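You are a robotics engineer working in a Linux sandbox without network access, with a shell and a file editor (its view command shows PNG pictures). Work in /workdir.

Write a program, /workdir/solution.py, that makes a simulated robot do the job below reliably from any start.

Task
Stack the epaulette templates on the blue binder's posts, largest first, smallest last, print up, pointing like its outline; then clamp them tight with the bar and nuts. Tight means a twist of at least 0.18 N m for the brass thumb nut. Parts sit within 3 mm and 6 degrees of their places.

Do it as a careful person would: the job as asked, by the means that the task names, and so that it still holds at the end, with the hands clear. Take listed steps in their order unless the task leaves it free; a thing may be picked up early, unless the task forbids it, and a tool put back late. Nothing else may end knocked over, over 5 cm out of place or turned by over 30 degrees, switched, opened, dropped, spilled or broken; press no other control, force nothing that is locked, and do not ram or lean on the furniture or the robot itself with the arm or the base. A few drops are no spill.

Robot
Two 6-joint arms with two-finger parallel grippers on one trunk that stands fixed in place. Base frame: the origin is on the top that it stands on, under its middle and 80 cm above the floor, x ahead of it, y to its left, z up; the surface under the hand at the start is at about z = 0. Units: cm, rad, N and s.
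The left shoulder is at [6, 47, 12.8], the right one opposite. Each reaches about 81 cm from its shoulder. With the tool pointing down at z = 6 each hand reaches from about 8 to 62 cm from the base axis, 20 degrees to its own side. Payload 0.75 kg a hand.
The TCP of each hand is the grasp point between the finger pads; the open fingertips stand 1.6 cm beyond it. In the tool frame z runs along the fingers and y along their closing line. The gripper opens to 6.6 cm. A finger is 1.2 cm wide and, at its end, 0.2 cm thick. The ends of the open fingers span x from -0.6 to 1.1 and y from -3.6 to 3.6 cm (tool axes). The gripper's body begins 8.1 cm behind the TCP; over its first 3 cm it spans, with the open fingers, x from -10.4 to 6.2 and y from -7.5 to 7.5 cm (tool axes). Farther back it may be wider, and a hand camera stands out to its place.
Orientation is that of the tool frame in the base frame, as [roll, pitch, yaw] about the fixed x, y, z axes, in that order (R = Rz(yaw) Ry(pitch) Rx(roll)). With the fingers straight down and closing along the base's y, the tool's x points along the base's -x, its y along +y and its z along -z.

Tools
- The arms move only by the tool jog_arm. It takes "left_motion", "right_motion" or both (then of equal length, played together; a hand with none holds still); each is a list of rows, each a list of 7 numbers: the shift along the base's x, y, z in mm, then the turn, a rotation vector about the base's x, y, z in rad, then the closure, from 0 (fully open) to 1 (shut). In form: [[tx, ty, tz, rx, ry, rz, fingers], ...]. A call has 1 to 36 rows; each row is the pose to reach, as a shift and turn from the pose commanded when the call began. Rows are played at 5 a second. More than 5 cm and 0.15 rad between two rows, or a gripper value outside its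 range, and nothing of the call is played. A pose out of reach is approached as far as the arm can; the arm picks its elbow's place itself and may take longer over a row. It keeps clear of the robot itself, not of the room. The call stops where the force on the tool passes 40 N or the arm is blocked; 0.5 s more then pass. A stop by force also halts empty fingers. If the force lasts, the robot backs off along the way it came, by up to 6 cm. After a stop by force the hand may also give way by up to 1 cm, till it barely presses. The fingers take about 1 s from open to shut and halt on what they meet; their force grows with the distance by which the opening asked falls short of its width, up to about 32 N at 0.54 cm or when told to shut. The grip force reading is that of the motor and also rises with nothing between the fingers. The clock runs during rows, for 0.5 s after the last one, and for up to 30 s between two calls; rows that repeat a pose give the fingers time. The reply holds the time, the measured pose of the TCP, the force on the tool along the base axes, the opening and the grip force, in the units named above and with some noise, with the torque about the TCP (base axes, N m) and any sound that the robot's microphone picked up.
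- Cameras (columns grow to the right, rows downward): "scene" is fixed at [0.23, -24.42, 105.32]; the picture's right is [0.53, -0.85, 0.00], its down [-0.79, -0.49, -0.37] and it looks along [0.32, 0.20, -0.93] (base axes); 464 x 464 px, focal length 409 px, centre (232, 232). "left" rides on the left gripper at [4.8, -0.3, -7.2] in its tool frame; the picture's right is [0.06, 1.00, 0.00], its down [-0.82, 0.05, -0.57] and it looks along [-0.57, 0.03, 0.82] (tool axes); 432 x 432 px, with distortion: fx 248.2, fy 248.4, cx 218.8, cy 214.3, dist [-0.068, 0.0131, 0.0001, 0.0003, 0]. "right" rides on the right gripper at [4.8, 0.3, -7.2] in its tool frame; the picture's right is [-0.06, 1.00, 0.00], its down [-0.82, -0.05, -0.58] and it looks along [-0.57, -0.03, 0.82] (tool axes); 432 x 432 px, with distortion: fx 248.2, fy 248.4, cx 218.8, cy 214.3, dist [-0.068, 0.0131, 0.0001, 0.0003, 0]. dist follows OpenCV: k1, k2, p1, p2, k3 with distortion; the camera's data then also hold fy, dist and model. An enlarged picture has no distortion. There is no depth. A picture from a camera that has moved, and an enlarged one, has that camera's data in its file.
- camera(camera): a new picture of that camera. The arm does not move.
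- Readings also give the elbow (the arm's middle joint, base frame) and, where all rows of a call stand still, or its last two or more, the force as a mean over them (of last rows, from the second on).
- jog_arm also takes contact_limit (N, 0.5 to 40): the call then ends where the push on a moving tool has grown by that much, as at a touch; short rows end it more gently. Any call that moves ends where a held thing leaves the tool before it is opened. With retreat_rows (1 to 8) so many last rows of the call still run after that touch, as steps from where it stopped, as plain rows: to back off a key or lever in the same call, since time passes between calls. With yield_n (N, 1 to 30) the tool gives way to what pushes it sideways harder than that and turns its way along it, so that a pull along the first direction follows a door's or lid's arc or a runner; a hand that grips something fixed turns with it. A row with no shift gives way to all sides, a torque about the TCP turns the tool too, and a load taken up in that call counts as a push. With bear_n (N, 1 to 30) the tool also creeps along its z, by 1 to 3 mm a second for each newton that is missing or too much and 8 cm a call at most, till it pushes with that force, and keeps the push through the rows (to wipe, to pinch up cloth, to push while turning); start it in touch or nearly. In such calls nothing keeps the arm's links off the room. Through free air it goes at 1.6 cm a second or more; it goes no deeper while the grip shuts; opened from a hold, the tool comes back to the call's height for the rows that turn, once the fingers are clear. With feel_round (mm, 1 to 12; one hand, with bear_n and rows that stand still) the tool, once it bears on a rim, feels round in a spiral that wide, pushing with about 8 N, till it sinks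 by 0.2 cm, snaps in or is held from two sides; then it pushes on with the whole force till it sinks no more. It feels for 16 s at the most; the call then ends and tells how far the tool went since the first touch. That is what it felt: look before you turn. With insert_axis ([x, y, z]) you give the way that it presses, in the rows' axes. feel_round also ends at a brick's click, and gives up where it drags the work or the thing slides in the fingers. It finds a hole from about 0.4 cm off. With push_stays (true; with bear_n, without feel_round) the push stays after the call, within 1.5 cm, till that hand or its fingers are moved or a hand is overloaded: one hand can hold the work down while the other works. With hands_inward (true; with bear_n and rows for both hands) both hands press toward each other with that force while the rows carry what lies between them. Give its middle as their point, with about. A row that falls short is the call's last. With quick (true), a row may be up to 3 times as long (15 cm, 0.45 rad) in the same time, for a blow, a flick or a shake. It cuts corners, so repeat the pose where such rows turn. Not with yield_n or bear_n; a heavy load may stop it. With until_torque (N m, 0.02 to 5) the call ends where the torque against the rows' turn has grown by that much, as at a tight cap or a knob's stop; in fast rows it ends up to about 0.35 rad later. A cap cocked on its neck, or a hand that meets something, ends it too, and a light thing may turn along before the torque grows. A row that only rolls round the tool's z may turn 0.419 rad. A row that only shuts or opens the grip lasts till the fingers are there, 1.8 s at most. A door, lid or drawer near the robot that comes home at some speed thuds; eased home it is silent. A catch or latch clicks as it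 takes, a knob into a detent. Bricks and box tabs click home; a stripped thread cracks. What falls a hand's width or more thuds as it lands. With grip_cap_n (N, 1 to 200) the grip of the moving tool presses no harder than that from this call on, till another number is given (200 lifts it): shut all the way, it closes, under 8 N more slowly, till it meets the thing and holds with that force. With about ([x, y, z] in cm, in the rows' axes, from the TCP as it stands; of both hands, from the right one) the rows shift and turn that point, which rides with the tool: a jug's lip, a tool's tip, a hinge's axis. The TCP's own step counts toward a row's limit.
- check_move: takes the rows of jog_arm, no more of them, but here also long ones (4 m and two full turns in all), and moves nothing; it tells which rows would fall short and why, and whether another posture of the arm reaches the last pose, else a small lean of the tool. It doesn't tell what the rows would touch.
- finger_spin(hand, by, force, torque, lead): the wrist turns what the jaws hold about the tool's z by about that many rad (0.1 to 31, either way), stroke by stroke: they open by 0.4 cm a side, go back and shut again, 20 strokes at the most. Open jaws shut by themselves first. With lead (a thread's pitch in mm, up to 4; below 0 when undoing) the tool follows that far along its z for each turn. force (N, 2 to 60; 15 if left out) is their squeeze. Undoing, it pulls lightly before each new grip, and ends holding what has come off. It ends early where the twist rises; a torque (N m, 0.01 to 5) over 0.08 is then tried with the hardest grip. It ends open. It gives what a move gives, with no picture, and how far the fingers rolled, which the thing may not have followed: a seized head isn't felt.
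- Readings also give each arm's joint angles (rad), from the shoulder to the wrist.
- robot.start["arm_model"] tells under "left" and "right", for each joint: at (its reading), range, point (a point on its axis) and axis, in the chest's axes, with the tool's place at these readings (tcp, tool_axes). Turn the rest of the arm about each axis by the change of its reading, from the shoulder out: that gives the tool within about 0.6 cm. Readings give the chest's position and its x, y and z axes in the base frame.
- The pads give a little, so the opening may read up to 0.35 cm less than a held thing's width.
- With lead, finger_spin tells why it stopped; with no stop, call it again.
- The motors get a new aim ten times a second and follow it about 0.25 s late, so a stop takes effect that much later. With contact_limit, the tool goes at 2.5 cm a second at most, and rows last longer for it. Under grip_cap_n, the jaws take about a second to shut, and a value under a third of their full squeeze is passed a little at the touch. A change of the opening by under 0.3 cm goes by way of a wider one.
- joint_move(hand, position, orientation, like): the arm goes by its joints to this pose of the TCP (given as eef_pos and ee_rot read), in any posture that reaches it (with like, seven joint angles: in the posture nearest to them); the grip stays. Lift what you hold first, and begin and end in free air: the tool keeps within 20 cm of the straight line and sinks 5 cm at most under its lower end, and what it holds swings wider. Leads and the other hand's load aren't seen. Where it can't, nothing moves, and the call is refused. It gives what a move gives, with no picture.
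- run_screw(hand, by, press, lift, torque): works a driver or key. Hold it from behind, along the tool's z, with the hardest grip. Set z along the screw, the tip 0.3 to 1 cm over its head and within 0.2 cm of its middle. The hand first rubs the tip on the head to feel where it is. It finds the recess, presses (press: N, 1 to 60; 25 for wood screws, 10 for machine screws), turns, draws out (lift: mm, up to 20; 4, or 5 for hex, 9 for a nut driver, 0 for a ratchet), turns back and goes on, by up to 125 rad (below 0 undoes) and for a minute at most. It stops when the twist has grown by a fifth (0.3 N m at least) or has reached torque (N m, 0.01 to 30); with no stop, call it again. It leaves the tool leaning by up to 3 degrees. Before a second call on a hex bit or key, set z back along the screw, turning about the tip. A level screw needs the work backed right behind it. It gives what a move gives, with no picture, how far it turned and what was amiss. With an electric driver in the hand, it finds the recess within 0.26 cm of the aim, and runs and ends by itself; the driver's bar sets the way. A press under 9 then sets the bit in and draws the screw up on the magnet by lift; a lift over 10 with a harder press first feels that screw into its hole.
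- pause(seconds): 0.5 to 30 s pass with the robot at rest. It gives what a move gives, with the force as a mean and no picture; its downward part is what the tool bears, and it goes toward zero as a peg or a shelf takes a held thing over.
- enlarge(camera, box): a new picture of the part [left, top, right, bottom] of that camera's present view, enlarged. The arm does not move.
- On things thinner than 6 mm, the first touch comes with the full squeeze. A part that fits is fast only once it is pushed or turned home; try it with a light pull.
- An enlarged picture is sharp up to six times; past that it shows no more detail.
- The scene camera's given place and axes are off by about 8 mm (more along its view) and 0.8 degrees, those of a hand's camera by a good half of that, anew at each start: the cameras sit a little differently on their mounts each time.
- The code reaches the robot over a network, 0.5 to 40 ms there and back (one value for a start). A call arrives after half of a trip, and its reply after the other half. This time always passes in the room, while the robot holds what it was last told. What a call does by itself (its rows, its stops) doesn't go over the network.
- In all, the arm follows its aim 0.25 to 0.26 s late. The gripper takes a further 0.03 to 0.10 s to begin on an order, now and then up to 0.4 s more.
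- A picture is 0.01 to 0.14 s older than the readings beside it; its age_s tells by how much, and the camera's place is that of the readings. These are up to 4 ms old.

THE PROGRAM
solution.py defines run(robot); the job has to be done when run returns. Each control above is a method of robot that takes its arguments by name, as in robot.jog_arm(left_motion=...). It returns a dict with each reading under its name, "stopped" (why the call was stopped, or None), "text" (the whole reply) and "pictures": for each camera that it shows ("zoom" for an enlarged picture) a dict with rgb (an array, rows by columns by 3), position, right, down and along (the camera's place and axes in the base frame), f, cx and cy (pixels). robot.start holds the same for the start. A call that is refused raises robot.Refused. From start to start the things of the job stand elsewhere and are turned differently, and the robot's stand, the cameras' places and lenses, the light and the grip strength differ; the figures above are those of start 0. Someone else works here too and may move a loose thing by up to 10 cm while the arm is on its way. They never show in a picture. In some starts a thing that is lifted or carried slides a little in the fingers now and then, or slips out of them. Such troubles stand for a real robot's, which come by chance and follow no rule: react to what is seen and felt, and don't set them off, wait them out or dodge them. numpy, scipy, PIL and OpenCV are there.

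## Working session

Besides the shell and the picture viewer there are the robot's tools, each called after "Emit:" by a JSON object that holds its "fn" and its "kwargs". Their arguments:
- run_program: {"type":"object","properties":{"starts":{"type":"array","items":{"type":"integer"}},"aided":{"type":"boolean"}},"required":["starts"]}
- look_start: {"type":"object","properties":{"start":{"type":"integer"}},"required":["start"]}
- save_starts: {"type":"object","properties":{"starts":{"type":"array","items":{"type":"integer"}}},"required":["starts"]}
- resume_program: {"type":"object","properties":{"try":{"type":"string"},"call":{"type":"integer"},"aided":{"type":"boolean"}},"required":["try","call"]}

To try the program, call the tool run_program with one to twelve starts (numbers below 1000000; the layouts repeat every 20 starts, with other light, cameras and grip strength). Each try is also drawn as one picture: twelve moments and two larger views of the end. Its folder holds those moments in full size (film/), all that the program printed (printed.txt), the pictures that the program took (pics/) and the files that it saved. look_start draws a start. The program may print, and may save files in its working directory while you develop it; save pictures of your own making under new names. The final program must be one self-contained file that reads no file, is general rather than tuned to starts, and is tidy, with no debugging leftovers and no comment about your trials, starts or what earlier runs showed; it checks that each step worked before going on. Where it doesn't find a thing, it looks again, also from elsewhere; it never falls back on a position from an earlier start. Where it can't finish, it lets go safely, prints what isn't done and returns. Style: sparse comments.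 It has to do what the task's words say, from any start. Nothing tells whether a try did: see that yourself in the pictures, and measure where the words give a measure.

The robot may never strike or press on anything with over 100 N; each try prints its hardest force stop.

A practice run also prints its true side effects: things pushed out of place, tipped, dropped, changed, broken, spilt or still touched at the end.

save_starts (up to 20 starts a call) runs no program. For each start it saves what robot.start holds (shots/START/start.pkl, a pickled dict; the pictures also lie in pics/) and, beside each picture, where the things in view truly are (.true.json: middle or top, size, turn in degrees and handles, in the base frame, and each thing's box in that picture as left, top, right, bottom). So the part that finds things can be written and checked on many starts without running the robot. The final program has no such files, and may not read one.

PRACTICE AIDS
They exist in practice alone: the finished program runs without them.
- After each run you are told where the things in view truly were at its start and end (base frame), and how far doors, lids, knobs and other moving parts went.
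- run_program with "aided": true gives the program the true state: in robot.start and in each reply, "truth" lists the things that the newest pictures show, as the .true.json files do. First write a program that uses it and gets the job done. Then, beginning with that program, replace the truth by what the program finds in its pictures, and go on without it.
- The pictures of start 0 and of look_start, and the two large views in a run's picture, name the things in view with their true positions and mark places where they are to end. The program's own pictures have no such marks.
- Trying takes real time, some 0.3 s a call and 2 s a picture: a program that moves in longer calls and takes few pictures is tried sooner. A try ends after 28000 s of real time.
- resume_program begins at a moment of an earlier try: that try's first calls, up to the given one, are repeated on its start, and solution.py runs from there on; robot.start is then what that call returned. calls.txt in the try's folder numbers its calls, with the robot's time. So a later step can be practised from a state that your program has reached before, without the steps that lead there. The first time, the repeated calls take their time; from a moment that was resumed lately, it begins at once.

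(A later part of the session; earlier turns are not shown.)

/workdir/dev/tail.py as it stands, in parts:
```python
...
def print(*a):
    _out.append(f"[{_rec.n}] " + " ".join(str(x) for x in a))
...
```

Emit:
{"fn": "run_program", "kwargs": {"starts": [123,126,128,130,131,133,135,137,138,140,149,154]}}

```text
start 123: the program ran to its end; ended at 743 s after 641 calls; force stops 0; side effects: none; picture: runs/029_start123/film.png
truly, at the start (base frame, cm): epaulette template middle [26.5, 35.8, 1.9], turned -90.0 degrees; epaulette template middle [18.5, -7.8, 1.9], turned -90.0 degrees; epaulette template middle [34.5, -7.8, 1.9], turned -90.0 degrees; epaulette template middle [18.5, 35.8, 1.9], turned -90.0 degrees; epaulette template middle [34.5, 35.8, 1.9], turned -90.0 degrees; epaulette template middle [26.5, -7.8, 1.9], turned -90.0 degrees; clamp bar middle [19.0, 14.0, 2.1], turned -90.0 degrees; brass thumb nut middle [38.2, 20.6, 1.6], turned -124.0 degrees; brass thumb nut middle [15.9, 23.8, 1.6], turned 61.0 degrees; rubber stamp middle [38.0, 51.0, 3.9], turned 115.0 degrees; cuff tab pattern middle [48.5, -37.9, 0.1], turned 90.0 degrees; waist tab pattern middle [49.5, -37.2, 0.3], turned 90.0 degrees; pocket facing pattern middle [49.2, -37.1, 0.2], turned 90.0 degrees; iron pattern weight middle [26.5, 54.5, 2.4], turned 90.0 degrees; foil wrapped pen middle [55.9, -46.2, 0.5], turned 172.0 degrees; amber ballpoint pen middle [55.6, -47.2, 0.4], turned 173.0 degrees
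truly, at the end (base frame, cm): epaulette template middle [29.3, 14.2, 2.3], turned -90.0 degrees; epaulette template middle [29.3, 14.1, 2.7], turned -90.0 degrees; epaulette template middle [29.4, 14.2, 3.1], turned -91.0 degrees; epaulette template middle [29.4, 14.1, 3.5], turned -91.0 degrees; epaulette template middle [29.4, 14.1, 3.9], turned -91.0 degrees; epaulette template middle [29.4, 14.1, 4.3], turned -90.0 degrees; clamp bar middle [29.4, 14.2, 4.9], turned -90.0 degrees; brass thumb nut middle [29.4, 11.1, 6.0], turned -152.0 degrees; brass thumb nut middle [29.4, 17.1, 6.0], turned 47.0 degrees; rubber stamp middle [38.0, 51.0, 3.9], turned 115.0 degrees; iron pattern weight middle [26.5, 54.5, 2.4], turned 90.0 degrees; iron pattern weight middle [19.0, 50.0, 2.4], turned 90.0 degrees; pen pot middle [20.0, 64.0, 4.9], turned 90.0 degrees; ink pad middle [37.0, 62.5, 0.8], turned 90.0 degrees; blank pattern card middle [26.2, -36.5, 0.1], turned 90.0 degrees; eraser middle [50.0, 50.0, 0.6], turned 140.0 degrees
The first nut bears a twist of 0.27 N m.
The second nut bears a twist of 0.30 N m.
The first nut bears a twist of 0.32 N m.

start 126: the program ran to its end; ended at 731 s after 622 calls; force stops 0; side effects: none; picture: runs/029_start126/film.png
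truly, at the start (base frame, cm): epaulette template middle [31.5, 30.8, 1.9], turned -90.0 degrees; epaulette template middle [23.5, -12.8, 1.9], turned -90.0 degrees; epaulette template middle [39.5, -12.8, 1.9], turned -90.0 degrees; epaulette template middle [23.5, 30.8, 1.9], turned -90.0 degrees; epaulette template middle [39.5, 30.8, 1.9], turned -90.0 degrees; epaulette template middle [31.5, -12.8, 1.9], turned -90.0 degrees; clamp bar middle [24.0, 9.0, 2.1], turned -90.0 degrees; brass thumb nut middle [47.9, 21.5, 0.7], turned 171.0 degrees; brass thumb nut middle [41.6, 16.5, 1.6], turned 73.0 degrees; template binder middle [34.5, 9.0, 3.9], turned -90.0 degrees; template board middle [31.5, 9.0, 0.9], turned -90.0 degrees; rubber stamp middle [43.0, 46.0, 3.9], turned 115.0 degrees; iron pattern weight middle [24.0, 45.0, 2.4], turned 90.0 degrees; iron pattern weight middle [31.5, 49.5, 2.4], turned 90.0 degrees; eraser middle [55.0, 45.0, 0.6], turned 140.0 degrees; pencil middle [60.0, 33.0, 0.4], turned 158.0 degrees
truly, at the end (base frame, cm): epaulette template middle [34.4, 9.2, 2.3], turned -90.0 degrees; epaulette template middle [34.4, 9.1, 2.7], turned -90.0 degrees; epaulette template middle [34.4, 9.1, 3.1], turned -90.0 degrees; epaulette template middle [34.4, 9.2, 3.5], turned -90.0 degrees; epaulette template middle [34.4, 9.2, 3.9], turned -90.0 degrees; epaulette template middle [34.3, 9.2, 4.3], turned -90.0 degrees; clamp bar middle [34.5, 9.1, 4.9], turned -90.0 degrees; brass thumb nut middle [34.4, 6.2, 6.0], turned 131.0 degrees; brass thumb nut middle [34.4, 12.2, 6.0], turned 48.0 degrees; pen pot middle [25.0, 59.0, 4.9], turned 90.0 degrees; iron pattern weight middle [31.5, 49.5, 2.4], turned 90.0 degrees; iron pattern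 weight middle [24.0, 45.0, 2.4], turned 90.0 degrees; rubber stamp middle [43.0, 46.0, 3.9], turned 115.0 degrees; blank pattern card middle [31.2, -41.5, 0.1], turned 90.0 degrees; ink pad middle [42.0, 57.5, 0.8], turned 90.0 degrees; waist tab pattern middle [54.5, -42.2, 0.3], turned 90.0 degrees
The first nut bears a twist of 0.28 N m.
The second nut bears a twist of 0.28 N m.
The first nut bears a twist of 0.31 N m.

start 128: the program ran to its end; ended at 923 s after 773 calls; force stops 0; side effects: none; picture: runs/029_start128/film.png
truly, at the start (base frame, cm): epaulette template middle [26.5, 35.8, 1.9], turned -90.0 degrees; epaulette template middle [18.5, -7.8, 1.9], turned -90.0 degrees; epaulette template middle [34.5, -7.8, 1.9], turned -90.0 degrees; epaulette template middle [18.5, 35.8, 1.9], turned -90.0 degrees; epaulette template middle [34.5, 35.8, 1.9], turned -90.0 degrees; epaulette template middle [26.5, -7.8, 1.9], turned -90.0 degrees; clamp bar middle [19.0, 14.0, 2.1], turned -90.0 degrees; brass thumb nut middle [42.8, 36.9, 0.7], turned -4.0 degrees; brass thumb nut middle [23.7, 2.1, 1.6], turned 81.0 degrees; cuff tab pattern middle [48.5, -37.9, 0.1], turned 90.0 degrees; waist tab pattern middle [49.5, -37.2, 0.3], turned 90.0 degrees; pocket facing pattern middle [49.2, -37.1, 0.2], turned 90.0 degrees; foil wrapped pen middle [55.9, -46.2, 0.5], turned 172.0 degrees; amber ballpoint pen middle [55.6, -47.2, 0.4], turned 173.0 degrees; blank pattern card middle [26.2, -36.5, 0.1], turned 90.0 degrees; pocket flap pattern middle [51.0, -32.9, 0.4], turned 90.0 degrees
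truly, at the end (base frame, cm): epaulette template middle [29.3, 14.2, 2.3], turned -90.0 degrees; epaulette template middle [29.3, 14.1, 2.7], turned -90.0 degrees; epaulette template middle [29.4, 14.1, 3.1], turned -90.0 degrees; epaulette template middle [29.4, 14.3, 3.5], turned -91.0 degrees; epaulette template middle [29.3, 14.1, 3.9], turned -90.0 degrees; epaulette template middle [29.3, 14.2, 4.3], turned -90.0 degrees; clamp bar middle [29.4, 14.2, 4.9], turned -90.0 degrees; brass thumb nut middle [29.4, 17.2, 6.0], turned -63.0 degrees; brass thumb nut middle [29.4, 11.2, 6.0], turned 65.0 degrees; rubber stamp middle [38.0, 51.0, 3.9], turned 115.0 degrees; iron pattern weight middle [26.5, 54.5, 2.4], turned 90.0 degrees; iron pattern weight middle [19.0, 50.0, 2.4], turned 90.0 degrees; pen pot middle [20.0, 64.0, 4.9], turned 90.0 degrees; ink pad middle [37.0, 62.5, 0.8], turned 90.0 degrees; blank pattern card middle [26.2, -36.5, 0.1], turned 90.0 degrees; eraser middle [50.0, 50.0, 0.6], turned 140.0 degrees
Trying again: the left arm was stopped in row 4 (left hand): the held thing left the tool; the commanded pose is now the measured one.
Trying again: the left arm was stopped in row 2 (left hand): the held thing left the tool; the commanded pose is now the measured one.
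Trying again: the nut is out of reach.
The first nut bears a twist of 0.28 N m.
The second nut bears a twist of 0.26 N m.
The first nut bears a twist of 0.31 N m.

start 130: the program ran to its end; ended at 730 s after 626 calls; force stops 0; side effects: none; picture: runs/029_start130/film.png
truly, at the start (base frame, cm): epaulette template middle [26.5, 35.8, 1.9], turned -90.0 degrees; epaulette template middle [18.5, -7.8, 1.9], turned -90.0 degrees; epaulette template middle [34.5, -7.8, 1.9], turned -90.0 degrees; epaulette template middle [18.5, 35.8, 1.9], turned -90.0 degrees; epaulette template middle [34.5, 35.8, 1.9], turned -90.0 degrees; epaulette template middle [26.5, -7.8, 1.9], turned -90.0 degrees; clamp bar middle [19.0, 14.0, 2.1], turned -90.0 degrees; brass thumb nut middle [22.5, 25.1, 1.6], turned 8.0 degrees; brass thumb nut middle [31.5, 2.4, 1.6], turned 74.0 degrees; cuff tab pattern middle [48.5, -37.9, 0.1], turned 90.0 degrees; waist tab pattern middle [49.5, -37.2, 0.3], turned 90.0 degrees; pocket facing pattern middle [49.2, -37.1, 0.2], turned 90.0 degrees; foil wrapped pen middle [55.9, -46.2, 0.5], turned 172.0 degrees; amber ballpoint pen middle [55.6, -47.2, 0.4], turned 173.0 degrees; blank pattern card middle [26.2, -36.5, 0.1], turned 90.0 degrees; pocket flap pattern middle [51.0, -32.9, 0.4], turned 90.0 degrees
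truly, at the end (base frame, cm): epaulette template middle [29.4, 14.2, 2.3], turned -90.0 degrees; epaulette template middle [29.4, 14.2, 2.7], turned -90.0 degrees; epaulette template middle [29.4, 14.1, 3.1], turned -89.0 degrees; epaulette template middle [29.4, 14.2, 3.5], turned -90.0 degrees; epaulette template middle [29.4, 14.2, 3.9], turned -90.0 degrees; epaulette template middle [29.4, 14.1, 4.3], turned -90.0 degrees; clamp bar middle [29.4, 14.1, 4.9], turned -90.0 degrees; brass thumb nut middle [29.4, 11.1, 6.0], turned -14.0 degrees; brass thumb nut middle [29.4, 17.1, 6.0], turned 58.0 degrees; rubber stamp middle [38.0, 51.0, 3.9], turned 115.0 degrees; iron pattern weight middle [26.5, 54.5, 2.4], turned 90.0 degrees; pen pot middle [20.0, 64.0, 4.9], turned 90.0 degrees; iron pattern weight middle [19.0, 50.0, 2.4], turned 90.0 degrees; ink pad middle [37.0, 62.5, 0.8], turned 90.0 degrees; blank pattern card middle [26.2, -36.5, 0.1], turned 90.0 degrees; eraser middle [50.0, 50.0, 0.6], turned 140.0 degrees
The first nut bears a twist of 0.28 N m.
The second nut bears a twist of 0.31 N m.
The first nut bears a twist of 0.25 N m.

start 131: the program ran to its end; ended at 729 s after 609 calls; force stops 0; side effects: none; picture: runs/029_start131/film.png
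truly, at the start (base frame, cm): epaulette template middle [31.5, 30.8, 1.9], turned -90.0 degrees; epaulette template middle [23.5, -12.8, 1.9], turned -90.0 degrees; epaulette template middle [39.5, -12.8, 1.9], turned -90.0 degrees; epaulette template middle [23.5, 30.8, 1.9], turned -90.0 degrees; epaulette template middle [39.5, 30.8, 1.9], turned -90.0 degrees; epaulette template middle [31.5, -12.8, 1.9], turned -90.0 degrees; clamp bar middle [24.0, 9.0, 2.1], turned -90.0 degrees; brass thumb nut middle [47.1, 22.1, 0.7], turned 101.0 degrees; brass thumb nut middle [22.5, -1.0, 1.6], turned 73.0 degrees; template binder middle [34.5, 9.0, 3.9], turned -90.0 degrees; template board middle [31.5, 9.0, 0.9], turned -90.0 degrees; iron pattern weight middle [24.0, 45.0, 2.4], turned 90.0 degrees; rubber stamp middle [43.0, 46.0, 3.9], turned 115.0 degrees; iron pattern weight middle [31.5, 49.5, 2.4], turned 90.0 degrees; tape measure middle [57.4, -24.7, 0.8], its own corners [[62.9, -50.5, 1.2], [50.6, 11.6, 1.6], [50.6, 11.5, 0.0], [62.8, -49.4, 0.0]], 50% lying open; pen pot middle [25.0, 59.0, 4.9], turned 90.0 degrees
truly, at the end (base frame, cm): epaulette template middle [34.4, 9.2, 2.3], turned -90.0 degrees; epaulette template middle [34.4, 9.1, 2.7], turned -90.0 degrees; epaulette template middle [34.3, 9.1, 3.1], turned -90.0 degrees; epaulette template middle [34.5, 9.2, 3.5], turned -90.0 degrees; epaulette template middle [34.3, 9.2, 3.9], turned -90.0 degrees; epaulette template middle [34.3, 9.1, 4.3], turned -90.0 degrees; clamp bar middle [34.4, 9.1, 4.9], turned -90.0 degrees; brass thumb nut middle [34.4, 6.1, 6.0], turned 64.0 degrees; brass thumb nut middle [34.4, 12.1, 6.0], turned 77.0 degrees; pen pot middle [25.0, 59.0, 4.9],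 turned 90.0 degrees; iron pattern weight middle [31.5, 49.5, 2.4], turned 90.0 degrees; iron pattern weight middle [24.0, 45.0, 2.4], turned 90.0 degrees; blank pattern card middle [31.3, -41.5, 0.1], turned 90.0 degrees; rubber stamp middle [43.0, 46.0, 3.9], turned 115.0 degrees; ink pad middle [42.0, 57.5, 0.8], turned 90.0 degrees; cuff tab pattern middle [53.5, -42.9, 0.1], turned 90.0 degrees
The first nut bears a twist of 0.25 N m.
The second nut bears a twist of 0.29 N m.
The first nut bears a twist of 0.26 N m.

start 133: the program ran to its end; ended at 773 s after 676 calls; force stops 0; side effects: none; picture: runs/029_start133/film.png
truly, at the start (base frame, cm): epaulette template middle [26.5, 35.8, 1.9], turned -90.0 degrees; epaulette template middle [18.5, -7.8, 1.9], turned -90.0 degrees; epaulette template middle [34.5, -7.8, 1.9], turned -90.0 degrees; epaulette template middle [18.5, 35.8, 1.9], turned -90.0 degrees; epaulette template middle [34.5, 35.8, 1.9], turned -90.0 degrees; epaulette template middle [26.5, -7.8, 1.9], turned -90.0 degrees; clamp bar middle [19.0, 14.0, 2.1], turned -90.0 degrees; brass thumb nut middle [17.8, 3.5, 1.6], turned -121.0 degrees; brass thumb nut middle [37.5, 9.9, 1.6], turned 58.0 degrees; cuff tab pattern middle [48.5, -37.9, 0.1], turned 90.0 degrees; waist tab pattern middle [49.5, -37.2, 0.3], turned 90.0 degrees; pocket facing pattern middle [49.2, -37.1, 0.2], turned 90.0 degrees; foil wrapped pen middle [55.9, -46.2, 0.5], turned 172.0 degrees; amber ballpoint pen middle [55.6, -47.2, 0.4], turned 173.0 degrees; pocket flap pattern middle [51.0, -32.9, 0.4], turned 90.0 degrees; blank pattern card middle [26.2, -36.5, 0.1], turned 90.0 degrees
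truly, at the end (base frame, cm): epaulette template middle [29.4, 14.3, 2.3], turned -89.0 degrees; epaulette template middle [29.4, 14.2, 2.7], turned -90.0 degrees; epaulette template middle [29.4, 14.1, 3.1], turned -89.0 degrees; epaulette template middle [29.4, 14.2, 3.5], turned -90.0 degrees; epaulette template middle [29.4, 14.2, 3.9], turned -90.0 degrees; epaulette template middle [29.3, 14.2, 4.3], turned -90.0 degrees; clamp bar middle [29.3, 14.1, 4.9], turned -90.0 degrees; brass thumb nut middle [29.3, 17.2, 6.0], turned -116.0 degrees; brass thumb nut middle [29.4, 11.2, 6.0], turned 32.0 degrees; rubber stamp middle [38.0, 51.0, 3.9], turned 115.0 degrees; iron pattern weight middle [26.5, 54.5, 2.4], turned 90.0 degrees; iron pattern weight middle [19.0, 50.0, 2.4], turned 90.0 degrees; pen pot middle [20.0, 64.0, 4.9], turned 90.0 degrees; ink pad middle [37.0, 62.5, 0.8], turned 90.0 degrees; blank pattern card middle [26.2, -36.5, 0.1], turned 90.0 degrees; eraser middle [50.0, 50.0, 0.6], turned 140.0 degrees
Trying again: the left arm was stopped in row 4 (left hand): the held thing left the tool; the commanded pose is now the measured one.
The first nut bears a twist of 0.34 N m.
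The second nut bears a twist of 0.28 N m.
The first nut bears a twist of 0.24 N m.

start 135: the program ran to its end; ended at 713 s after 615 calls; force stops 0; side effects: none; picture: runs/029_start135/film.png
truly, at the start (base frame, cm): epaulette template middle [26.5, 35.8, 1.9], turned -90.0 degrees; epaulette template middle [18.5, -7.8, 1.9], turned -90.0 degrees; epaulette template middle [34.5, -7.8, 1.9], turned -90.0 degrees; epaulette template middle [18.5, 35.8, 1.9], turned -90.0 degrees; epaulette template middle [34.5, 35.8, 1.9], turned -90.0 degrees; epaulette template middle [26.5, -7.8, 1.9], turned -90.0 degrees; clamp bar middle [19.0, 14.0, 2.1], turned -90.0 degrees; brass thumb nut middle [21.3, 22.4, 1.6], turned 64.0 degrees; brass thumb nut middle [35.5, 26.1, 1.6], turned -122.0 degrees; cuff tab pattern middle [48.5, -37.9, 0.1], turned 90.0 degrees; waist tab pattern middle [49.5, -37.2, 0.3], turned 90.0 degrees; pocket facing pattern middle [49.2, -37.1, 0.2], turned 90.0 degrees; foil wrapped pen middle [55.9, -46.2, 0.5], turned 172.0 degrees; amber ballpoint pen middle [55.6, -47.2, 0.4], turned 173.0 degrees; blank pattern card middle [26.2, -36.5, 0.1], turned 90.0 degrees; pocket flap pattern middle [51.0, -32.9, 0.4], turned 90.0 degrees
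truly, at the end (base frame, cm): epaulette template middle [29.4, 14.2, 2.3], turned -91.0 degrees; epaulette template middle [29.4, 14.1, 2.7], turned -91.0 degrees; epaulette template middle [29.5, 14.0, 3.1], turned -89.0 degrees; epaulette template middle [29.5, 14.1, 3.5], turned -90.0 degrees; epaulette template middle [29.4, 14.2, 3.9], turned -90.0 degrees; epaulette template middle [29.4, 14.1, 4.3], turned -91.0 degrees; clamp bar middle [29.5, 14.1, 4.9], turned -91.0 degrees; brass thumb nut middle [29.4, 17.1, 6.0], turned 44.0 degrees; brass thumb nut middle [29.4, 11.1, 6.0], turned -164.0 degrees; rubber stamp middle [38.0, 51.0, 3.9], turned 115.0 degrees; iron pattern weight middle [26.5, 54.5, 2.4], turned 90.0 degrees; iron pattern weight middle [19.0, 50.0, 2.4], turned 90.0 degrees; pen pot middle [20.0, 64.0, 4.9], turned 90.0 degrees; ink pad middle [37.0, 62.5, 0.8], turned 90.0 degrees; blank pattern card middle [26.2, -36.5, 0.1], turned 90.0 degrees; eraser middle [50.0, 50.0, 0.6], turned 140.0 degrees
Trying again: the nut is not where it was.
The first nut bears a twist of 0.31 N m.
The second nut bears a twist of 0.29 N m.
The first nut bears a twist of 0.30 N m.

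start 137: the program ran to its end; ended at 755 s after 639 calls; force stops 0; side effects: none; picture: runs/029_start137/film.png
truly, at the start (base frame, cm): epaulette template middle [31.5, 30.8, 1.9], turned -90.0 degrees; epaulette template middle [23.5, -12.8, 1.9], turned -90.0 degrees; epaulette template middle [39.5, -12.8, 1.9], turned -90.0 degrees; epaulette template middle [23.5, 30.8, 1.9], turned -90.0 degrees; epaulette template middle [39.5, 30.8, 1.9], turned -90.0 degrees; epaulette template middle [31.5, -12.8, 1.9], turned -90.0 degrees; clamp bar middle [24.0, 9.0, 2.1], turned -90.0 degrees; brass thumb nut middle [52.7, 17.1, 0.7], turned 5.0 degrees; brass thumb nut middle [22.8, 21.7, 1.6], turned -26.0 degrees; template binder middle [34.5, 9.0, 3.9], turned -90.0 degrees; template board middle [31.5, 9.0, 0.9], turned -90.0 degrees; rubber stamp middle [43.0, 46.0, 3.9], turned 115.0 degrees; iron pattern weight middle [24.0, 45.0, 2.4], turned 90.0 degrees; iron pattern weight middle [31.5, 49.5, 2.4], turned 90.0 degrees; eraser middle [55.0, 45.0, 0.6], turned 140.0 degrees; pen pot middle [25.0, 59.0, 4.9], turned 90.0 degrees
truly, at the end (base frame, cm): epaulette template middle [34.3, 9.2, 2.3], turned -90.0 degrees; epaulette template middle [34.4, 9.2, 2.7], turned -91.0 degrees; epaulette template middle [34.3, 9.3, 3.1], turned -89.0 degrees; epaulette template middle [34.3, 9.3, 3.5], turned -90.0 degrees; epaulette template middle [34.3, 9.3, 3.9], turned -90.0 degrees; epaulette template middle [34.3, 9.2, 4.3], turned -90.0 degrees; clamp bar middle [34.2, 9.3, 4.9], turned -90.0 degrees; brass thumb nut middle [34.3, 6.3, 6.0], turned -37.0 degrees; brass thumb nut middle [34.3, 12.3, 6.0], turned -39.0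 degrees; pen pot middle [25.0, 59.0, 4.9], turned 90.0 degrees; iron pattern weight middle [31.5, 49.5, 2.4], turned 90.0 degrees; iron pattern weight middle [24.0, 45.0, 2.4], turned 90.0 degrees; blank pattern card middle [31.3, -41.5, 0.1], turned 90.0 degrees; rubber stamp middle [43.0, 46.0, 3.9], turned 115.0 degrees; ink pad middle [42.0, 57.5, 0.8], turned 90.0 degrees; cuff tab pattern middle [53.5, -42.9, 0.1], turned 90.0 degrees
The first nut bears a twist of 0.29 N m.
The second nut bears a twist of 0.24 N m.
The first nut bears a twist of 0.30 N m.

start 138: the program ran to its end; ended at 853 s after 670 calls; force stops 0; side effects: none; picture: runs/029_start138/film.png
truly, at the start (base frame, cm): epaulette template middle [31.5, 30.8, 1.9], turned -90.0 degrees; epaulette template middle [23.5, -12.8, 1.9], turned -90.0 degrees; epaulette template middle [39.5, -12.8, 1.9], turned -90.0 degrees; epaulette template middle [23.5, 30.8, 1.9], turned -90.0 degrees; epaulette template middle [39.5, 30.8, 1.9], turned -90.0 degrees; epaulette template middle [31.5, -12.8, 1.9], turned -90.0 degrees; clamp bar middle [24.0, 9.0, 2.1], turned -90.0 degrees; brass thumb nut middle [44.0, 16.3, 1.2], turned 118.0 degrees; brass thumb nut middle [25.6, -1.4, 1.6], turned -135.0 degrees; template binder middle [34.5, 9.0, 3.9], turned -90.0 degrees; template board middle [31.5, 9.0, 0.9], turned -90.0 degrees; rubber stamp middle [43.0, 46.0, 3.9], turned 115.0 degrees; iron pattern weight middle [31.5, 49.5, 2.4], turned 90.0 degrees; iron pattern weight middle [24.0, 45.0, 2.4], turned 90.0 degrees; eraser middle [55.0, 45.0, 0.6], turned 140.0 degrees; pen pot middle [25.0, 59.0, 4.9], turned 90.0 degrees
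truly, at the end (base frame, cm): epaulette template middle [34.5, 9.2, 2.3], turned -90.0 degrees; epaulette template middle [34.5, 9.2, 2.7], turned -90.0 degrees; epaulette template middle [34.4, 9.2, 3.1], turned -90.0 degrees; epaulette template middle [34.4, 9.2, 3.5], turned -90.0 degrees; epaulette template middle [34.4, 9.2, 3.9], turned -90.0 degrees; epaulette template middle [34.4, 9.1, 4.3], turned -90.0 degrees; clamp bar middle [34.3, 9.1, 4.9], turned -90.0 degrees; brass thumb nut middle [34.4, 6.1, 6.0], turned 90.0 degrees; brass thumb nut middle [34.4, 12.1, 6.0], turned -132.0 degrees; pen pot middle [25.0, 59.0, 4.9], turned 90.0 degrees; iron pattern weight middle [31.5, 49.5, 2.4], turned 90.0 degrees; iron pattern weight middle [24.0, 45.0, 2.4], turned 90.0 degrees; blank pattern card middle [31.2, -41.5, 0.1], turned 90.0 degrees; rubber stamp middle [43.0, 46.0, 3.9], turned 115.0 degrees; ink pad middle [42.0, 57.5, 0.8], turned 90.0 degrees; cuff tab pattern middle [53.5, -42.9, 0.1], turned 90.0 degrees
The first nut bears a twist of 0.26 N m.
The second nut bears a twist of 0.30 N m.
The first nut bears a twist of 0.33 N m.

start 140: the program ran to its end; ended at 769 s after 663 calls; force stops 0; side effects: none; picture: runs/029_start140/film.png
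truly, at the start (base frame, cm): epaulette template middle [26.5, 35.8, 1.9], turned -90.0 degrees; epaulette template middle [18.5, -7.8, 1.9], turned -90.0 degrees; epaulette template middle [34.5, -7.8, 1.9], turned -90.0 degrees; epaulette template middle [18.5, 35.8, 1.9], turned -90.0 degrees; epaulette template middle [34.5, 35.8, 1.9], turned -90.0 degrees; epaulette template middle [26.5, -7.8, 1.9], turned -90.0 degrees; clamp bar middle [19.0, 14.0, 2.1], turned -90.0 degrees; brass thumb nut middle [45.3, 23.6, 0.7], turned -75.0 degrees; brass thumb nut middle [20.5, 2.4, 1.6], turned -94.0 degrees; cuff tab pattern middle [48.5, -37.9, 0.1], turned 90.0 degrees; waist tab pattern middle [49.5, -37.2, 0.3], turned 90.0 degrees; pocket facing pattern middle [49.2, -37.1, 0.2], turned 90.0 degrees; foil wrapped pen middle [55.9, -46.2, 0.5], turned 172.0 degrees; amber ballpoint pen middle [55.6, -47.2, 0.4], turned 173.0 degrees; blank pattern card middle [26.2, -36.5, 0.1], turned 90.0 degrees; pocket flap pattern middle [51.0, -32.9, 0.4], turned 90.0 degrees
truly, at the end (base frame, cm): epaulette template middle [29.3, 14.4, 2.3], turned -91.0 degrees; epaulette template middle [29.3, 14.3, 2.7], turned -89.0 degrees; epaulette template middle [29.3, 14.3, 3.1], turned -90.0 degrees; epaulette template middle [29.3, 14.4, 3.5], turned -91.0 degrees; epaulette template middle [29.3, 14.3, 3.9], turned -91.0 degrees; epaulette template middle [29.4, 14.3, 4.3], turned -90.0 degrees; clamp bar middle [29.3, 14.3, 4.9], turned -90.0 degrees; brass thumb nut middle [29.3, 11.3, 6.0], turned -130.0 degrees; brass thumb nut middle [29.3, 17.3, 6.0], turned -92.0 degrees; rubber stamp middle [38.0, 51.0, 3.9], turned 115.0 degrees; iron pattern weight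 middle [26.5, 54.5, 2.4], turned 90.0 degrees; iron pattern weight middle [19.0, 50.0, 2.4], turned 90.0 degrees; pen pot middle [20.0, 64.0, 4.9], turned 90.0 degrees; ink pad middle [37.0, 62.5, 0.8], turned 90.0 degrees; blank pattern card middle [26.2, -36.5, 0.1], turned 90.0 degrees; eraser middle [50.0, 50.0, 0.6], turned 140.0 degrees
Trying again: the left arm was stopped in row 3 (left hand): the held thing left the tool; the commanded pose is now the measured one.
The first nut bears a twist of 0.29 N m.
The second nut bears a twist of 0.30 N m.
The first nut bears a twist of 0.27 N m.

start 149: the program ran to its end; ended at 728 s after 624 calls; force stops 0; side effects: none; picture: runs/029_start149/film.png
truly, at the start (base frame, cm): epaulette template middle [26.5, 35.8, 1.9], turned -90.0 degrees; epaulette template middle [18.5, -7.8, 1.9], turned -90.0 degrees; epaulette template middle [34.5, -7.8, 1.9], turned -90.0 degrees; epaulette template middle [18.5, 35.8, 1.9], turned -90.0 degrees; epaulette template middle [34.5, 35.8, 1.9], turned -90.0 degrees; epaulette template middle [26.5, -7.8, 1.9], turned -90.0 degrees; clamp bar middle [19.0, 14.0, 2.1], turned -90.0 degrees; brass thumb nut middle [36.4, 1.8, 1.6], turned -44.0 degrees; brass thumb nut middle [21.2, 3.1, 1.6], turned -54.0 degrees; cuff tab pattern middle [48.5, -37.9, 0.1], turned 90.0 degrees; waist tab pattern middle [49.5, -37.2, 0.3], turned 90.0 degrees; pocket facing pattern middle [49.2, -37.1, 0.2], turned 90.0 degrees; foil wrapped pen middle [55.9, -46.2, 0.5], turned 172.0 degrees; amber ballpoint pen middle [55.6, -47.2, 0.4], turned 173.0 degrees; blank pattern card middle [26.2, -36.5, 0.1], turned 90.0 degrees; pocket flap pattern middle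 [51.0, -32.9, 0.4], turned 90.0 degrees
truly, at the end (base frame, cm): epaulette template middle [29.4, 14.0, 2.3], turned -90.0 degrees; epaulette template middle [29.4, 14.0, 2.7], turned -90.0 degrees; epaulette template middle [29.5, 14.0, 3.1], turned -90.0 degrees; epaulette template middle [29.5, 14.1, 3.5], turned -90.0 degrees; epaulette template middle [29.5, 14.1, 3.9], turned -90.0 degrees; epaulette template middle [29.5, 14.1, 4.3], turned -90.0 degrees; clamp bar middle [29.5, 14.1, 4.9], turned -90.0 degrees; brass thumb nut middle [29.5, 11.1, 6.0], turned -67.0 degrees; brass thumb nut middle [29.5, 17.1, 6.0], turned -48.0 degrees; rubber stamp middle [38.0, 51.0, 3.9], turned 115.0 degrees; iron pattern weight middle [26.5, 54.5, 2.4], turned 90.0 degrees; iron pattern weight middle [19.0, 50.0, 2.4], turned 90.0 degrees; pen pot middle [20.0, 64.0, 4.9], turned 90.0 degrees; ink pad middle [37.0, 62.5, 0.8], turned 90.0 degrees; blank pattern card middle [26.2, -36.5, 0.1], turned 90.0 degrees; eraser middle [50.0, 50.0, 0.6], turned 140.0 degrees
The first nut bears a twist of 0.29 N m.
The second nut bears a twist of 0.25 N m.
The first nut bears a twist of 0.30 N m.

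start 154: the program ran to its end; ended at 718 s after 621 calls; force stops 0; side effects: none; picture: runs/029_start154/film.png
truly, at the start (base frame, cm): epaulette template middle [31.5, 35.8, 1.9], turned -90.0 degrees; epaulette template middle [23.5, -7.8, 1.9], turned -90.0 degrees; epaulette template middle [39.5, -7.8, 1.9], turned -90.0 degrees; epaulette template middle [23.5, 35.8, 1.9], turned -90.0 degrees; epaulette template middle [39.5, 35.8, 1.9], turned -90.0 degrees; epaulette template middle [31.5, -7.8, 1.9], turned -90.0 degrees; clamp bar middle [24.0, 14.0, 2.1], turned -90.0 degrees; brass thumb nut middle [26.1, 3.0, 1.6], turned -33.0 degrees; brass thumb nut middle [33.8, 0.7, 1.6], turned 77.0 degrees; blank pattern card middle [31.2, -36.5, 0.1], turned 90.0 degrees; cuff tab pattern middle [53.5, -37.9, 0.1], turned 90.0 degrees; waist tab pattern middle [54.5, -37.2, 0.3], turned 90.0 degrees; pocket facing pattern middle [54.2, -37.1, 0.2], turned 90.0 degrees; pocket flap pattern middle [56.0, -32.9, 0.4], turned 90.0 degrees; rubber stamp middle [43.0, 51.0, 3.9], turned 115.0 degrees; foil wrapped pen middle [60.9, -46.2, 0.5], turned 172.0 degrees
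truly, at the end (base frame, cm): epaulette template middle [34.3, 14.2, 2.3], turned -90.0 degrees; epaulette template middle [34.4, 14.1, 2.7], turned -91.0 degrees; epaulette template middle [34.4, 14.1, 3.1], turned -91.0 degrees; epaulette template middle [34.4, 14.1, 3.5], turned -90.0 degrees; epaulette template middle [34.4, 14.2, 3.9], turned -90.0 degrees; epaulette template middle [34.5, 14.1, 4.3], turned -90.0 degrees; clamp bar middle [34.4, 14.2, 4.9], turned -90.0 degrees; brass thumb nut middle [34.4, 17.1, 6.0], turned -33.0 degrees; brass thumb nut middle [34.4, 11.1, 6.0], turned 65.0 degrees; iron pattern weight middle [31.5, 54.5, 2.4], turned 90.0 degrees; iron pattern weight middle [24.0, 50.0, 2.4], turned 90.0 degrees; pen pot middle [25.0, 64.0, 4.9], turned 90.0 degrees; rubber stamp middle [43.0, 51.0, 3.9], turned 115.0 degrees; blank pattern card middle [31.2, -36.5, 0.1], turned 90.0 degrees; ink pad middle [42.0, 62.5, 0.8], turned 90.0 degrees; eraser middle [55.0, 50.0, 0.6], turned 140.0 degrees
The first nut bears a twist of 0.30 N m.
The second nut bears a twist of 0.27 N m.
The first nut bears a twist of 0.31 N m.
```

```bash
cd /workdir
for s in 128 133 140; do echo "== $s"; ls runs/029_start$s runs/029_start$s/film; grep -n -i -E "left the tool|thud|stopped" runs/029_start$s/calls.txt | cut -c1-260; done; head -5 runs/029_start128/calls.txt | cut -c1-200
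```

```text
== 128
runs/029_start128:
calls.txt
film
film.png
pics
printed.txt
solution.py

runs/029_start128/film:
00_0s.png
01_35s.png
02_78s.png
03_118s.png
04_169s.png
05_234s.png
06_292s.png
07_401s.png
08_562s.png
09_694s.png
10_812s.png
11_923s.png
== 133
runs/029_start133:
calls.txt
film
film.png
pics
printed.txt
solution.py

runs/029_start133/film:
00_0s.png
01_35s.png
02_65s.png
03_97s.png
04_136s.png
05_193s.png
06_243s.png
07_335s.png
08_467s.png
09_604s.png
10_671s.png
11_773s.png
== 140
runs/029_start140:
calls.txt
film
film.png
pics
printed.txt
solution.py

runs/029_start140/film:
00_0s.png
01_31s.png
02_58s.png
03_94s.png
04_137s.png
05_191s.png
06_236s.png
07_326s.png
08_455s.png
09_590s.png
10_659s.png
11_769s.png
1 0.8 s joint_move
2 1.5 s joint_move
3 3.2 s jog_arm
4 4.6 s jog_arm
5 4.6 s camera
```

View /workdir/runs/029_start128/film.png

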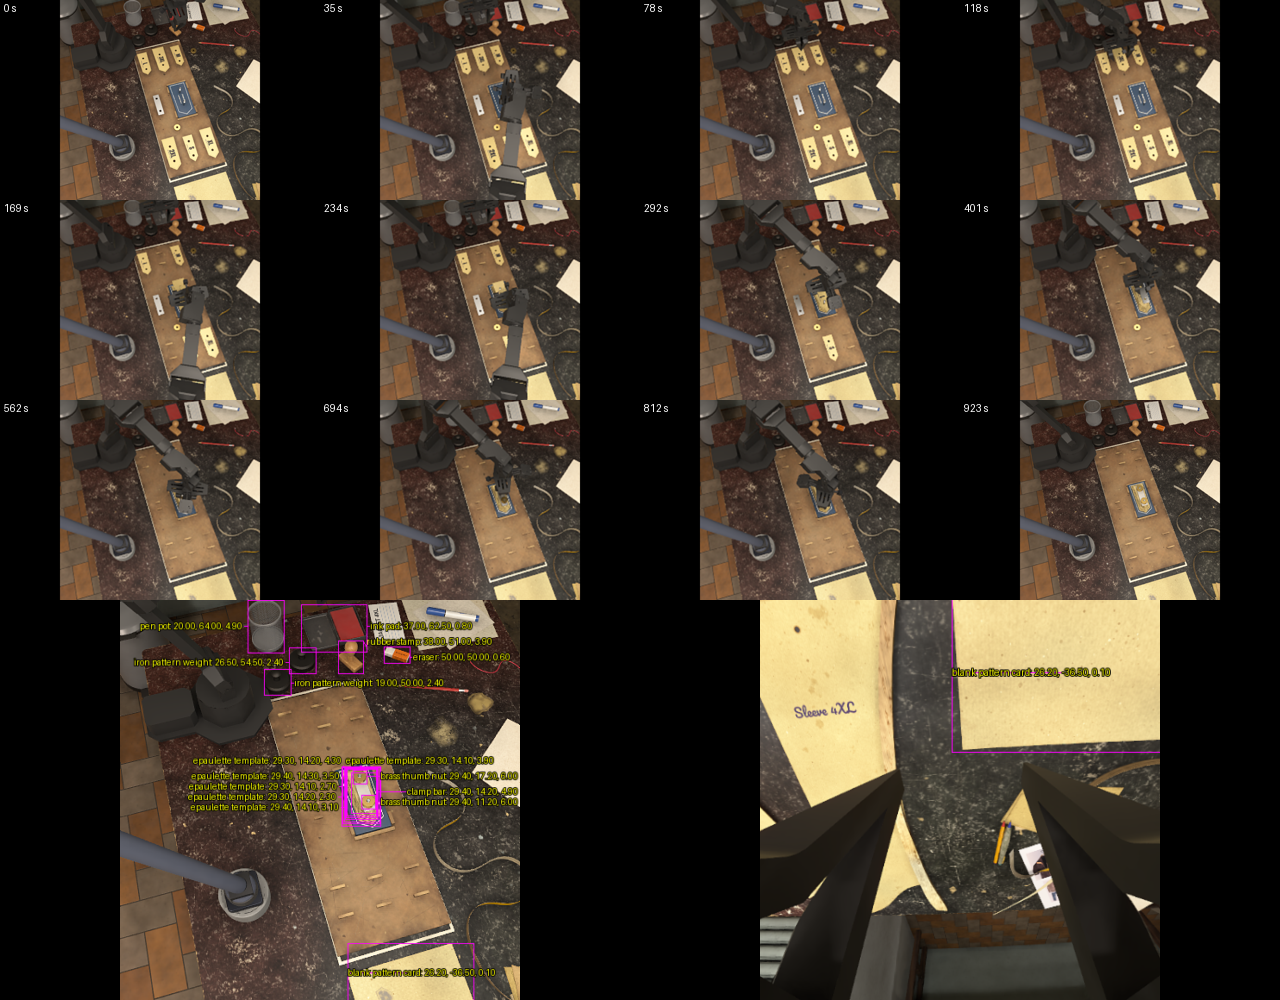

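```bash
cd /workdir && cat dev/views.py | head -30; for s in 123 126 128 130 131 133 135 137 138 140 149 154; do echo $s $(ls runs/029_start$s/pics | grep -c png) $(ls runs/029_start$s/pics | grep png | tail -4); done; for s in 128 133 140; do echo == $s; cat runs/029_start$s/printed.txt; done; sed -n 1,400p src/h_nuts.py | grep -v '#DBG' | sed -n 255,380p
```

```text
# python3 dev/views.py out RUN:N [RUN:N ...]  -> montage of logged pictures (call numbers as in out.txt)
import sys, pickle, cv2, numpy as np
cache = {}
def pic(run, n):
    if run not in cache: cache[run] = pickle.load(open(f'/workdir/runs/{run}/log.pkl', 'rb'))
    e = [e for e in cache[run] if e['kind'] == 'call' and e['n'] >= n and e['name'] in ('camera', 'enlarge')][0]
    return list(e['reply']['pictures'].values())[0]
if __name__ == '__main__':
    ims = []; run = None
    for a in sys.argv[3:]:
        if ':' in a: run, a = a.split(':')
        im = cv2.resize(np.ascontiguousarray(pic(run, int(a))['rgb'][..., ::-1]), (432, 432)); cv2.putText(im, f'{run[4:]}:{a}', (4, 14), 0, .5, (0, 255, 0)); ims.append(im)
    c = int(sys.argv[2]); ims += [0 * ims[0]] * (-len(ims) % c)
    cv2.imwrite(sys.argv[1], np.vstack([np.hstack(ims[i:i + c]) for i in range(0, len(ims), c)]))
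123 116 644_left.png 647_left.png 670_left.png 672_left.png
126 119 627_left.png 629_left.png 652_left.png 654_left.png
128 159 778_left.png 780_left.png 808_left.png 810_left.png
130 115 630_left.png 632_left.png 656_left.png 658_left.png
131 116 610_left.png 612_left.png 637_left.png 639_left.png
133 128 688_left.png 690_left.png 711_left.png 713_left.png
135 125 616_left.png 618_left.png 644_left.png 646_left.png
137 125 638_left.png 641_left.png 671_left.png 673_left.png
138 140 684_left.png 686_left.png 707_left.png 709_left.png
140 123 657_left.png 659_left.png 687_left.png 689_left.png
149 117 626_left.png 628_left.png 652_left.png 654_left.png
154 115 622_left.png 624_left.png 656_left.png 658_left.png
== 128
Trying again: the left arm was stopped in row 4 (left hand): the held thing left the tool; the commanded pose is now the measured one.
Trying again: the left arm was stopped in row 2 (left hand): the held thing left the tool; the commanded pose is now the measured one.
Trying again: the nut is out of reach.
The first nut bears a twist of 0.28 N m.
The second nut bears a twist of 0.26 N m.
The first nut bears a twist of 0.31 N m.
== 133
Trying again: the left arm was stopped in row 4 (left hand): the held thing left the tool; the commanded pose is now the measured one.
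The first nut bears a twist of 0.34 N m.
The second nut bears a twist of 0.28 N m.
The first nut bears a twist of 0.24 N m.
== 140
Trying again: the left arm was stopped in row 3 (left hand): the held thing left the tool; the commanded pose is now the measured one.
The first nut bears a twist of 0.29 N m.
The second nut bears a twist of 0.30 N m.
The first nut bears a twist of 0.27 N m.
        return merge(sightings)

    def centre(self, arm, top):
        goal = self.turning_pose(arm, top, arm.spin)
        point = goal.inv()(top)
        miss = arm.tool(point) - top
        if norm(miss[:2]) > 0.13 or abs(miss[2]) > 0.25:
            arm.settle(goal, 0.09, 3, point=point, weights=(1, 1, 0.5, 4, 4, 0))
            arm.relax()
        miss = arm.tool(point) - top
        if norm(miss[:2]) > 0.35 or abs(miss[2]) > 0.45:
            raise Trouble("the hand does not come to the nut's axis")

    def approach(self, arm, top):
        """Brings the open fingers round the nut, rolled back for a stroke."""
        arm.aim_width(NUT_OPENING)
        self.bench.travel(arm, self.turning_pose(arm, top, -STROKE + 1.3).raised(2.4))
        arm.anchor()
        arm.grip(NUT_OPENING, rest=2)
        top = self.wind_back(arm, top)
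        goal = self.turning_pose(arm, top, -STROKE)
        arm.go(goal.raised(1.6), step=1.0, rest=1)
        arm.go(goal.raised(0.4), step=0.6, rest=1)
        self.centre(arm, top)
        return top

    def grip_nut(self, arm):
        arm.grip(0, grip_cap_n=200)
        if abs(arm.width - NUT.width) > 0.5:
            raise Trouble("the fingers missed the nut")

    def turn_to_seat(self, arm):
        """Turns in steps that get shorter as the twist grows. Gives the most that the nut bore."""
        idle = []
        for _ in range(4):
            arm.roll(0.03)
            idle.append(arm.twist)
        self.grip_nut(arm)
        twists, borne, spare, place = [0.0], 0.0, 14, arm.tool.p
        while arm.spin < STROKE and borne < AIMED_TWIST and spare > 0:
            free = len(twists) > 3 and twists[-1] < SEAT_TWIST and borne < TIGHT_TWIST
            arm.expect_no(arm.roll(0.22 if free else 0.04))
            twists.append(arm.twist - np.mean(idle))
            borne = max(borne, np.mean(twists[-2:]))
            if borne < TIGHT_TWIST:
                place = arm.tool.p
            else:
                # Pads that slip round a tight nut work their way off it and drag the board along.
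                spare -= 5 if borne > SURE_TWIST or norm(arm.tool.p - place) > 0.15 else 1
        return borne

    def drive(self, arm, top):
        """Turns the nut stroke by stroke. Gives its place and the twist that it bore."""
        borne = 0.0
        for _ in range(12):
            if top[2] > self.bench.top + NUT_HEIGHT + 0.15:
                self.grip_nut(arm)
                arm.roll(STROKE - arm.spin, until_torque=SEAT_TWIST + 0.03)
            else:
                borne = self.turn_to_seat(arm)
            arm.grip(NUT_OPENING, rest=2)
            if arm.adrift or borne > TIGHT_TWIST or norm((arm.tool.p - top)[:2]) > 0.45:
                break
            top = self.wind_back(arm, top)
            self.centre(arm, top)
        arm.go(arm.tool.raised(2.4), step=1.0)
        return top, borne

    def screw(self, side, seated=False):
        bench = self.bench
        top = bench.post(side) + (-0.2 if seated else 0.5) * UP
        arm = min(bench.arms, key=lambda arm: arm.span(self.turning_pose(arm, top, 0)) - 3 * (arm is bench.busy))
        for enough in np.linspace(SURE_TWIST, TIGHT_TWIST + 0.01, 6):
            try:
                bench.take_turn(arm)
                top, borne = self.drive(arm, self.approach(arm, top))
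                if borne > enough:
                    print(f"The {POSTS[side]} nut bears a twist of {borne:.2f} N m.")
                    return
            except Trouble as trouble:
                print(f"Trying again: {trouble}.")
                bench.let_go()
                bench.sight_binder(bench.overlook(bench.on_posts(POST_Z).p, 4.5), moved=True)
                top = np.r_[bench.post(side)[:2], top[2]]
        raise Trouble("a nut is not tight")


def run(robot):
    bench = Bench(robot)
    stacker, clamper = Stacker(bench), Clamper(bench)
    steps = [("find the binder", bench.prepare)]
    steps += [(f"stack the {shape.name}", partial(stacker.stack, shape)) for shape in TEMPLATES + [BAR]]
    steps += [(f"put on the {POSTS[side]} nut", partial(clamper.cap, side)) for side in POSTS]
    steps += [(f"tighten the {POSTS[side]} nut", partial(clamper.screw, side)) for side in POSTS]
    steps += [(f"check that the {POSTS[-1]} nut is still tight", partial(clamper.screw, -1, seated=True))]
    try:
        while steps:
            steps[0][1]()
            steps.pop(0)
    except Trouble as trouble:
        print(f"Stopped: {trouble}. Not done: {', '.join(name for name, _ in steps)}.")
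    try:
        bench.let_go()
        bench.clear_view()
    except Trouble as trouble:
        print(f"The hands could not be put aside: {trouble}.")
```

```bash
cd /workdir && python3 - <<'EOF'
import glob, cv2, numpy as np, json, os
S=[123,126,128,130,131,133,135,137,138,140,149,154]
ims=[]
for s in S:
    f=sorted(glob.glob(f'runs/029_start{s}/film/11_*.png'))[0]
    im=cv2.imread(f)
    ims.append((s,im))
print(ims[0][1].shape)
out=[]
for s,im in ims:
    im=cv2.resize(im,(400,400),interpolation=cv2.INTER_AREA); cv2.putText(im,str(s),(4,18),0,.6,(0,255,0),2); out.append(im)
cv2.imwrite('/tmp/ends029.png',np.vstack([np.hstack(out[i:i+4]) for i in range(0,12,4)]))
out=[]
for s in S:
    f=sorted(glob.glob(f'runs/029_start{s}/pics/*.png'))[-1]
    im=cv2.resize(cv2.imread(f),(400,400),interpolation=cv2.INTER_AREA); cv2.putText(im,str(s),(4,18),0,.6,(0,255,0),2); out.append(im)
cv2.imwrite('/tmp/close029.png',np.vstack([np.hstack(out[i:i+4]) for i in range(0,12,4)]))
EOF
for s in 128 133 140; do echo == $s; grep -v -E " (jog_arm|camera|enlarge|joint_move|check_move)$" runs/029_start$s/calls.txt | head; ls runs/029_start$s/pics | grep png | tr '\n' ' ' | sed 's/.png//g' | cut -c1-1800; echo; done
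```

```text
(400, 640, 3)
== 128
000_left 000_right 000_scene 005_scene 006_zoom 008_left 009_left 012_left 013_left 016_left 018_left 023_right 024_right 027_right 028_right 030_right 033_right 037_zoom 038_zoom 039_zoom 040_zoom 042_zoom 043_zoom 047_left 050_left 064_left 067_zoom 068_zoom 069_zoom 070_zoom 072_zoom 073_zoom 077_left 082_left 085_left 096_left 104_left 111_left 116_left 122_right 125_right 137_right 145_right 148_right 156_right 159_right 167_right 171_right 175_right 180_right 183_right 193_right 201_right 206_right 209_right 222_left 231_left 241_left 249_left 256_left 261_left 265_left 268_left 279_left 286_left 290_left 297_left 303_left 308_left 313_right 316_right 324_right 330_right 336_right 340_right 344_left 347_left 354_left 361_left 366_left 369_left 373_zoom 374_zoom 375_zoom 376_zoom 377_zoom 378_zoom 380_left 384_left 395_zoom 396_zoom 397_zoom 398_zoom 399_zoom 400_zoom 403_left 405_left 407_left 412_zoom 413_zoom 414_zoom 415_zoom 416_zoom 417_zoom 419_left 424_left 432_left 440_left 443_left 445_left 447_left 449_left 453_left 456_left 466_left 473_left 477_left 484_left 487_left 494_left 497_left 504_left 508_left 515_left 518_left 522_left 524_left 535_left 537_left 543_left 545_left 553_left 556_left 562_left 564_left 568_left 570_left 605_left 607_left 642_left 644_left 666_left 668_left 677_left 679_left 683_left 685_left 689_left 691_left 695_left 697_left 702_left 704_left 738_left 740_left 778_left 780_left 808_left 810_left 

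== 133
000_left 000_right 000_scene 005_scene 006_zoom 008_left 010_left 012_left 013_left 016_left 019_left 023_right 024_right 027_right 028_right 030_right 033_right 038_zoom 039_zoom 040_zoom 041_zoom 043_zoom 044_zoom 048_left 051_left 062_left 071_left 078_left 084_left 091_right 094_right 105_right 112_right 119_right 123_right 128_right 131_right 141_right 149_right 157_right 162_right 174_left 184_left 196_left 200_zoom 201_zoom 202_zoom 203_zoom 204_zoom 205_zoom 217_left 227_left 237_left 242_left 248_left 252_left 257_left 260_left 270_left 277_left 283_left 288_left 293_right 296_right 305_right 311_right 315_right 322_right 331_right 334_right 338_left 341_left 349_left 354_left 360_left 363_left 367_zoom 368_zoom 369_zoom 370_zoom 371_zoom 372_zoom 374_left 379_left 388_left 395_left 398_left 406_left 409_left 411_left 414_left 422_left 427_left 431_left 436_left 438_left 444_left 447_left 451_left 453_left 457_left 459_left 464_left 466_left 470_left 472_left 507_left 509_left 544_left 546_left 576_left 578_left 586_left 588_left 593_left 595_left 602_left 604_left 608_left 610_left 615_left 617_left 651_left 654_left 688_left 690_left 711_left 713_left 

== 140
000_left 000_right 000_scene 006_scene 007_zoom 009_left 010_left 013_left 014_left 017_left 020_left 024_right 025_right 027_right 029_right 031_right 034_right 038_zoom 039_zoom 040_zoom 041_zoom 043_zoom 044_zoom 048_left 051_left 061_left 069_left 077_left 083_left 089_right 092_right 103_right 111_right 118_right 122_right 127_right 130_right 139_right 147_right 152_right 156_right 170_left 181_left 191_left 199_left 205_left 210_left 214_left 217_left 227_left 235_left 241_left 245_left 250_right 253_right 262_right 270_right 278_right 282_right 287_left 290_left 299_left 306_left 313_left 316_left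 319_zoom 320_zoom 321_zoom 322_zoom 323_zoom 324_zoom 327_left 331_left 341_left 349_left 352_left 354_left 358_left 370_zoom 371_zoom 372_zoom 373_zoom 374_zoom 375_zoom 378_left 383_left 391_left 398_left 401_left 406_left 408_left 416_left 418_left 423_left 425_left 431_left 433_left 437_left 440_left 447_left 449_left 484_left 486_left 521_left 523_left 544_left 546_left 554_left 556_left 560_left 563_left 571_left 573_left 577_left 579_left 583_left 586_left 620_left 622_left 657_left 659_left 687_left 689_left 
```

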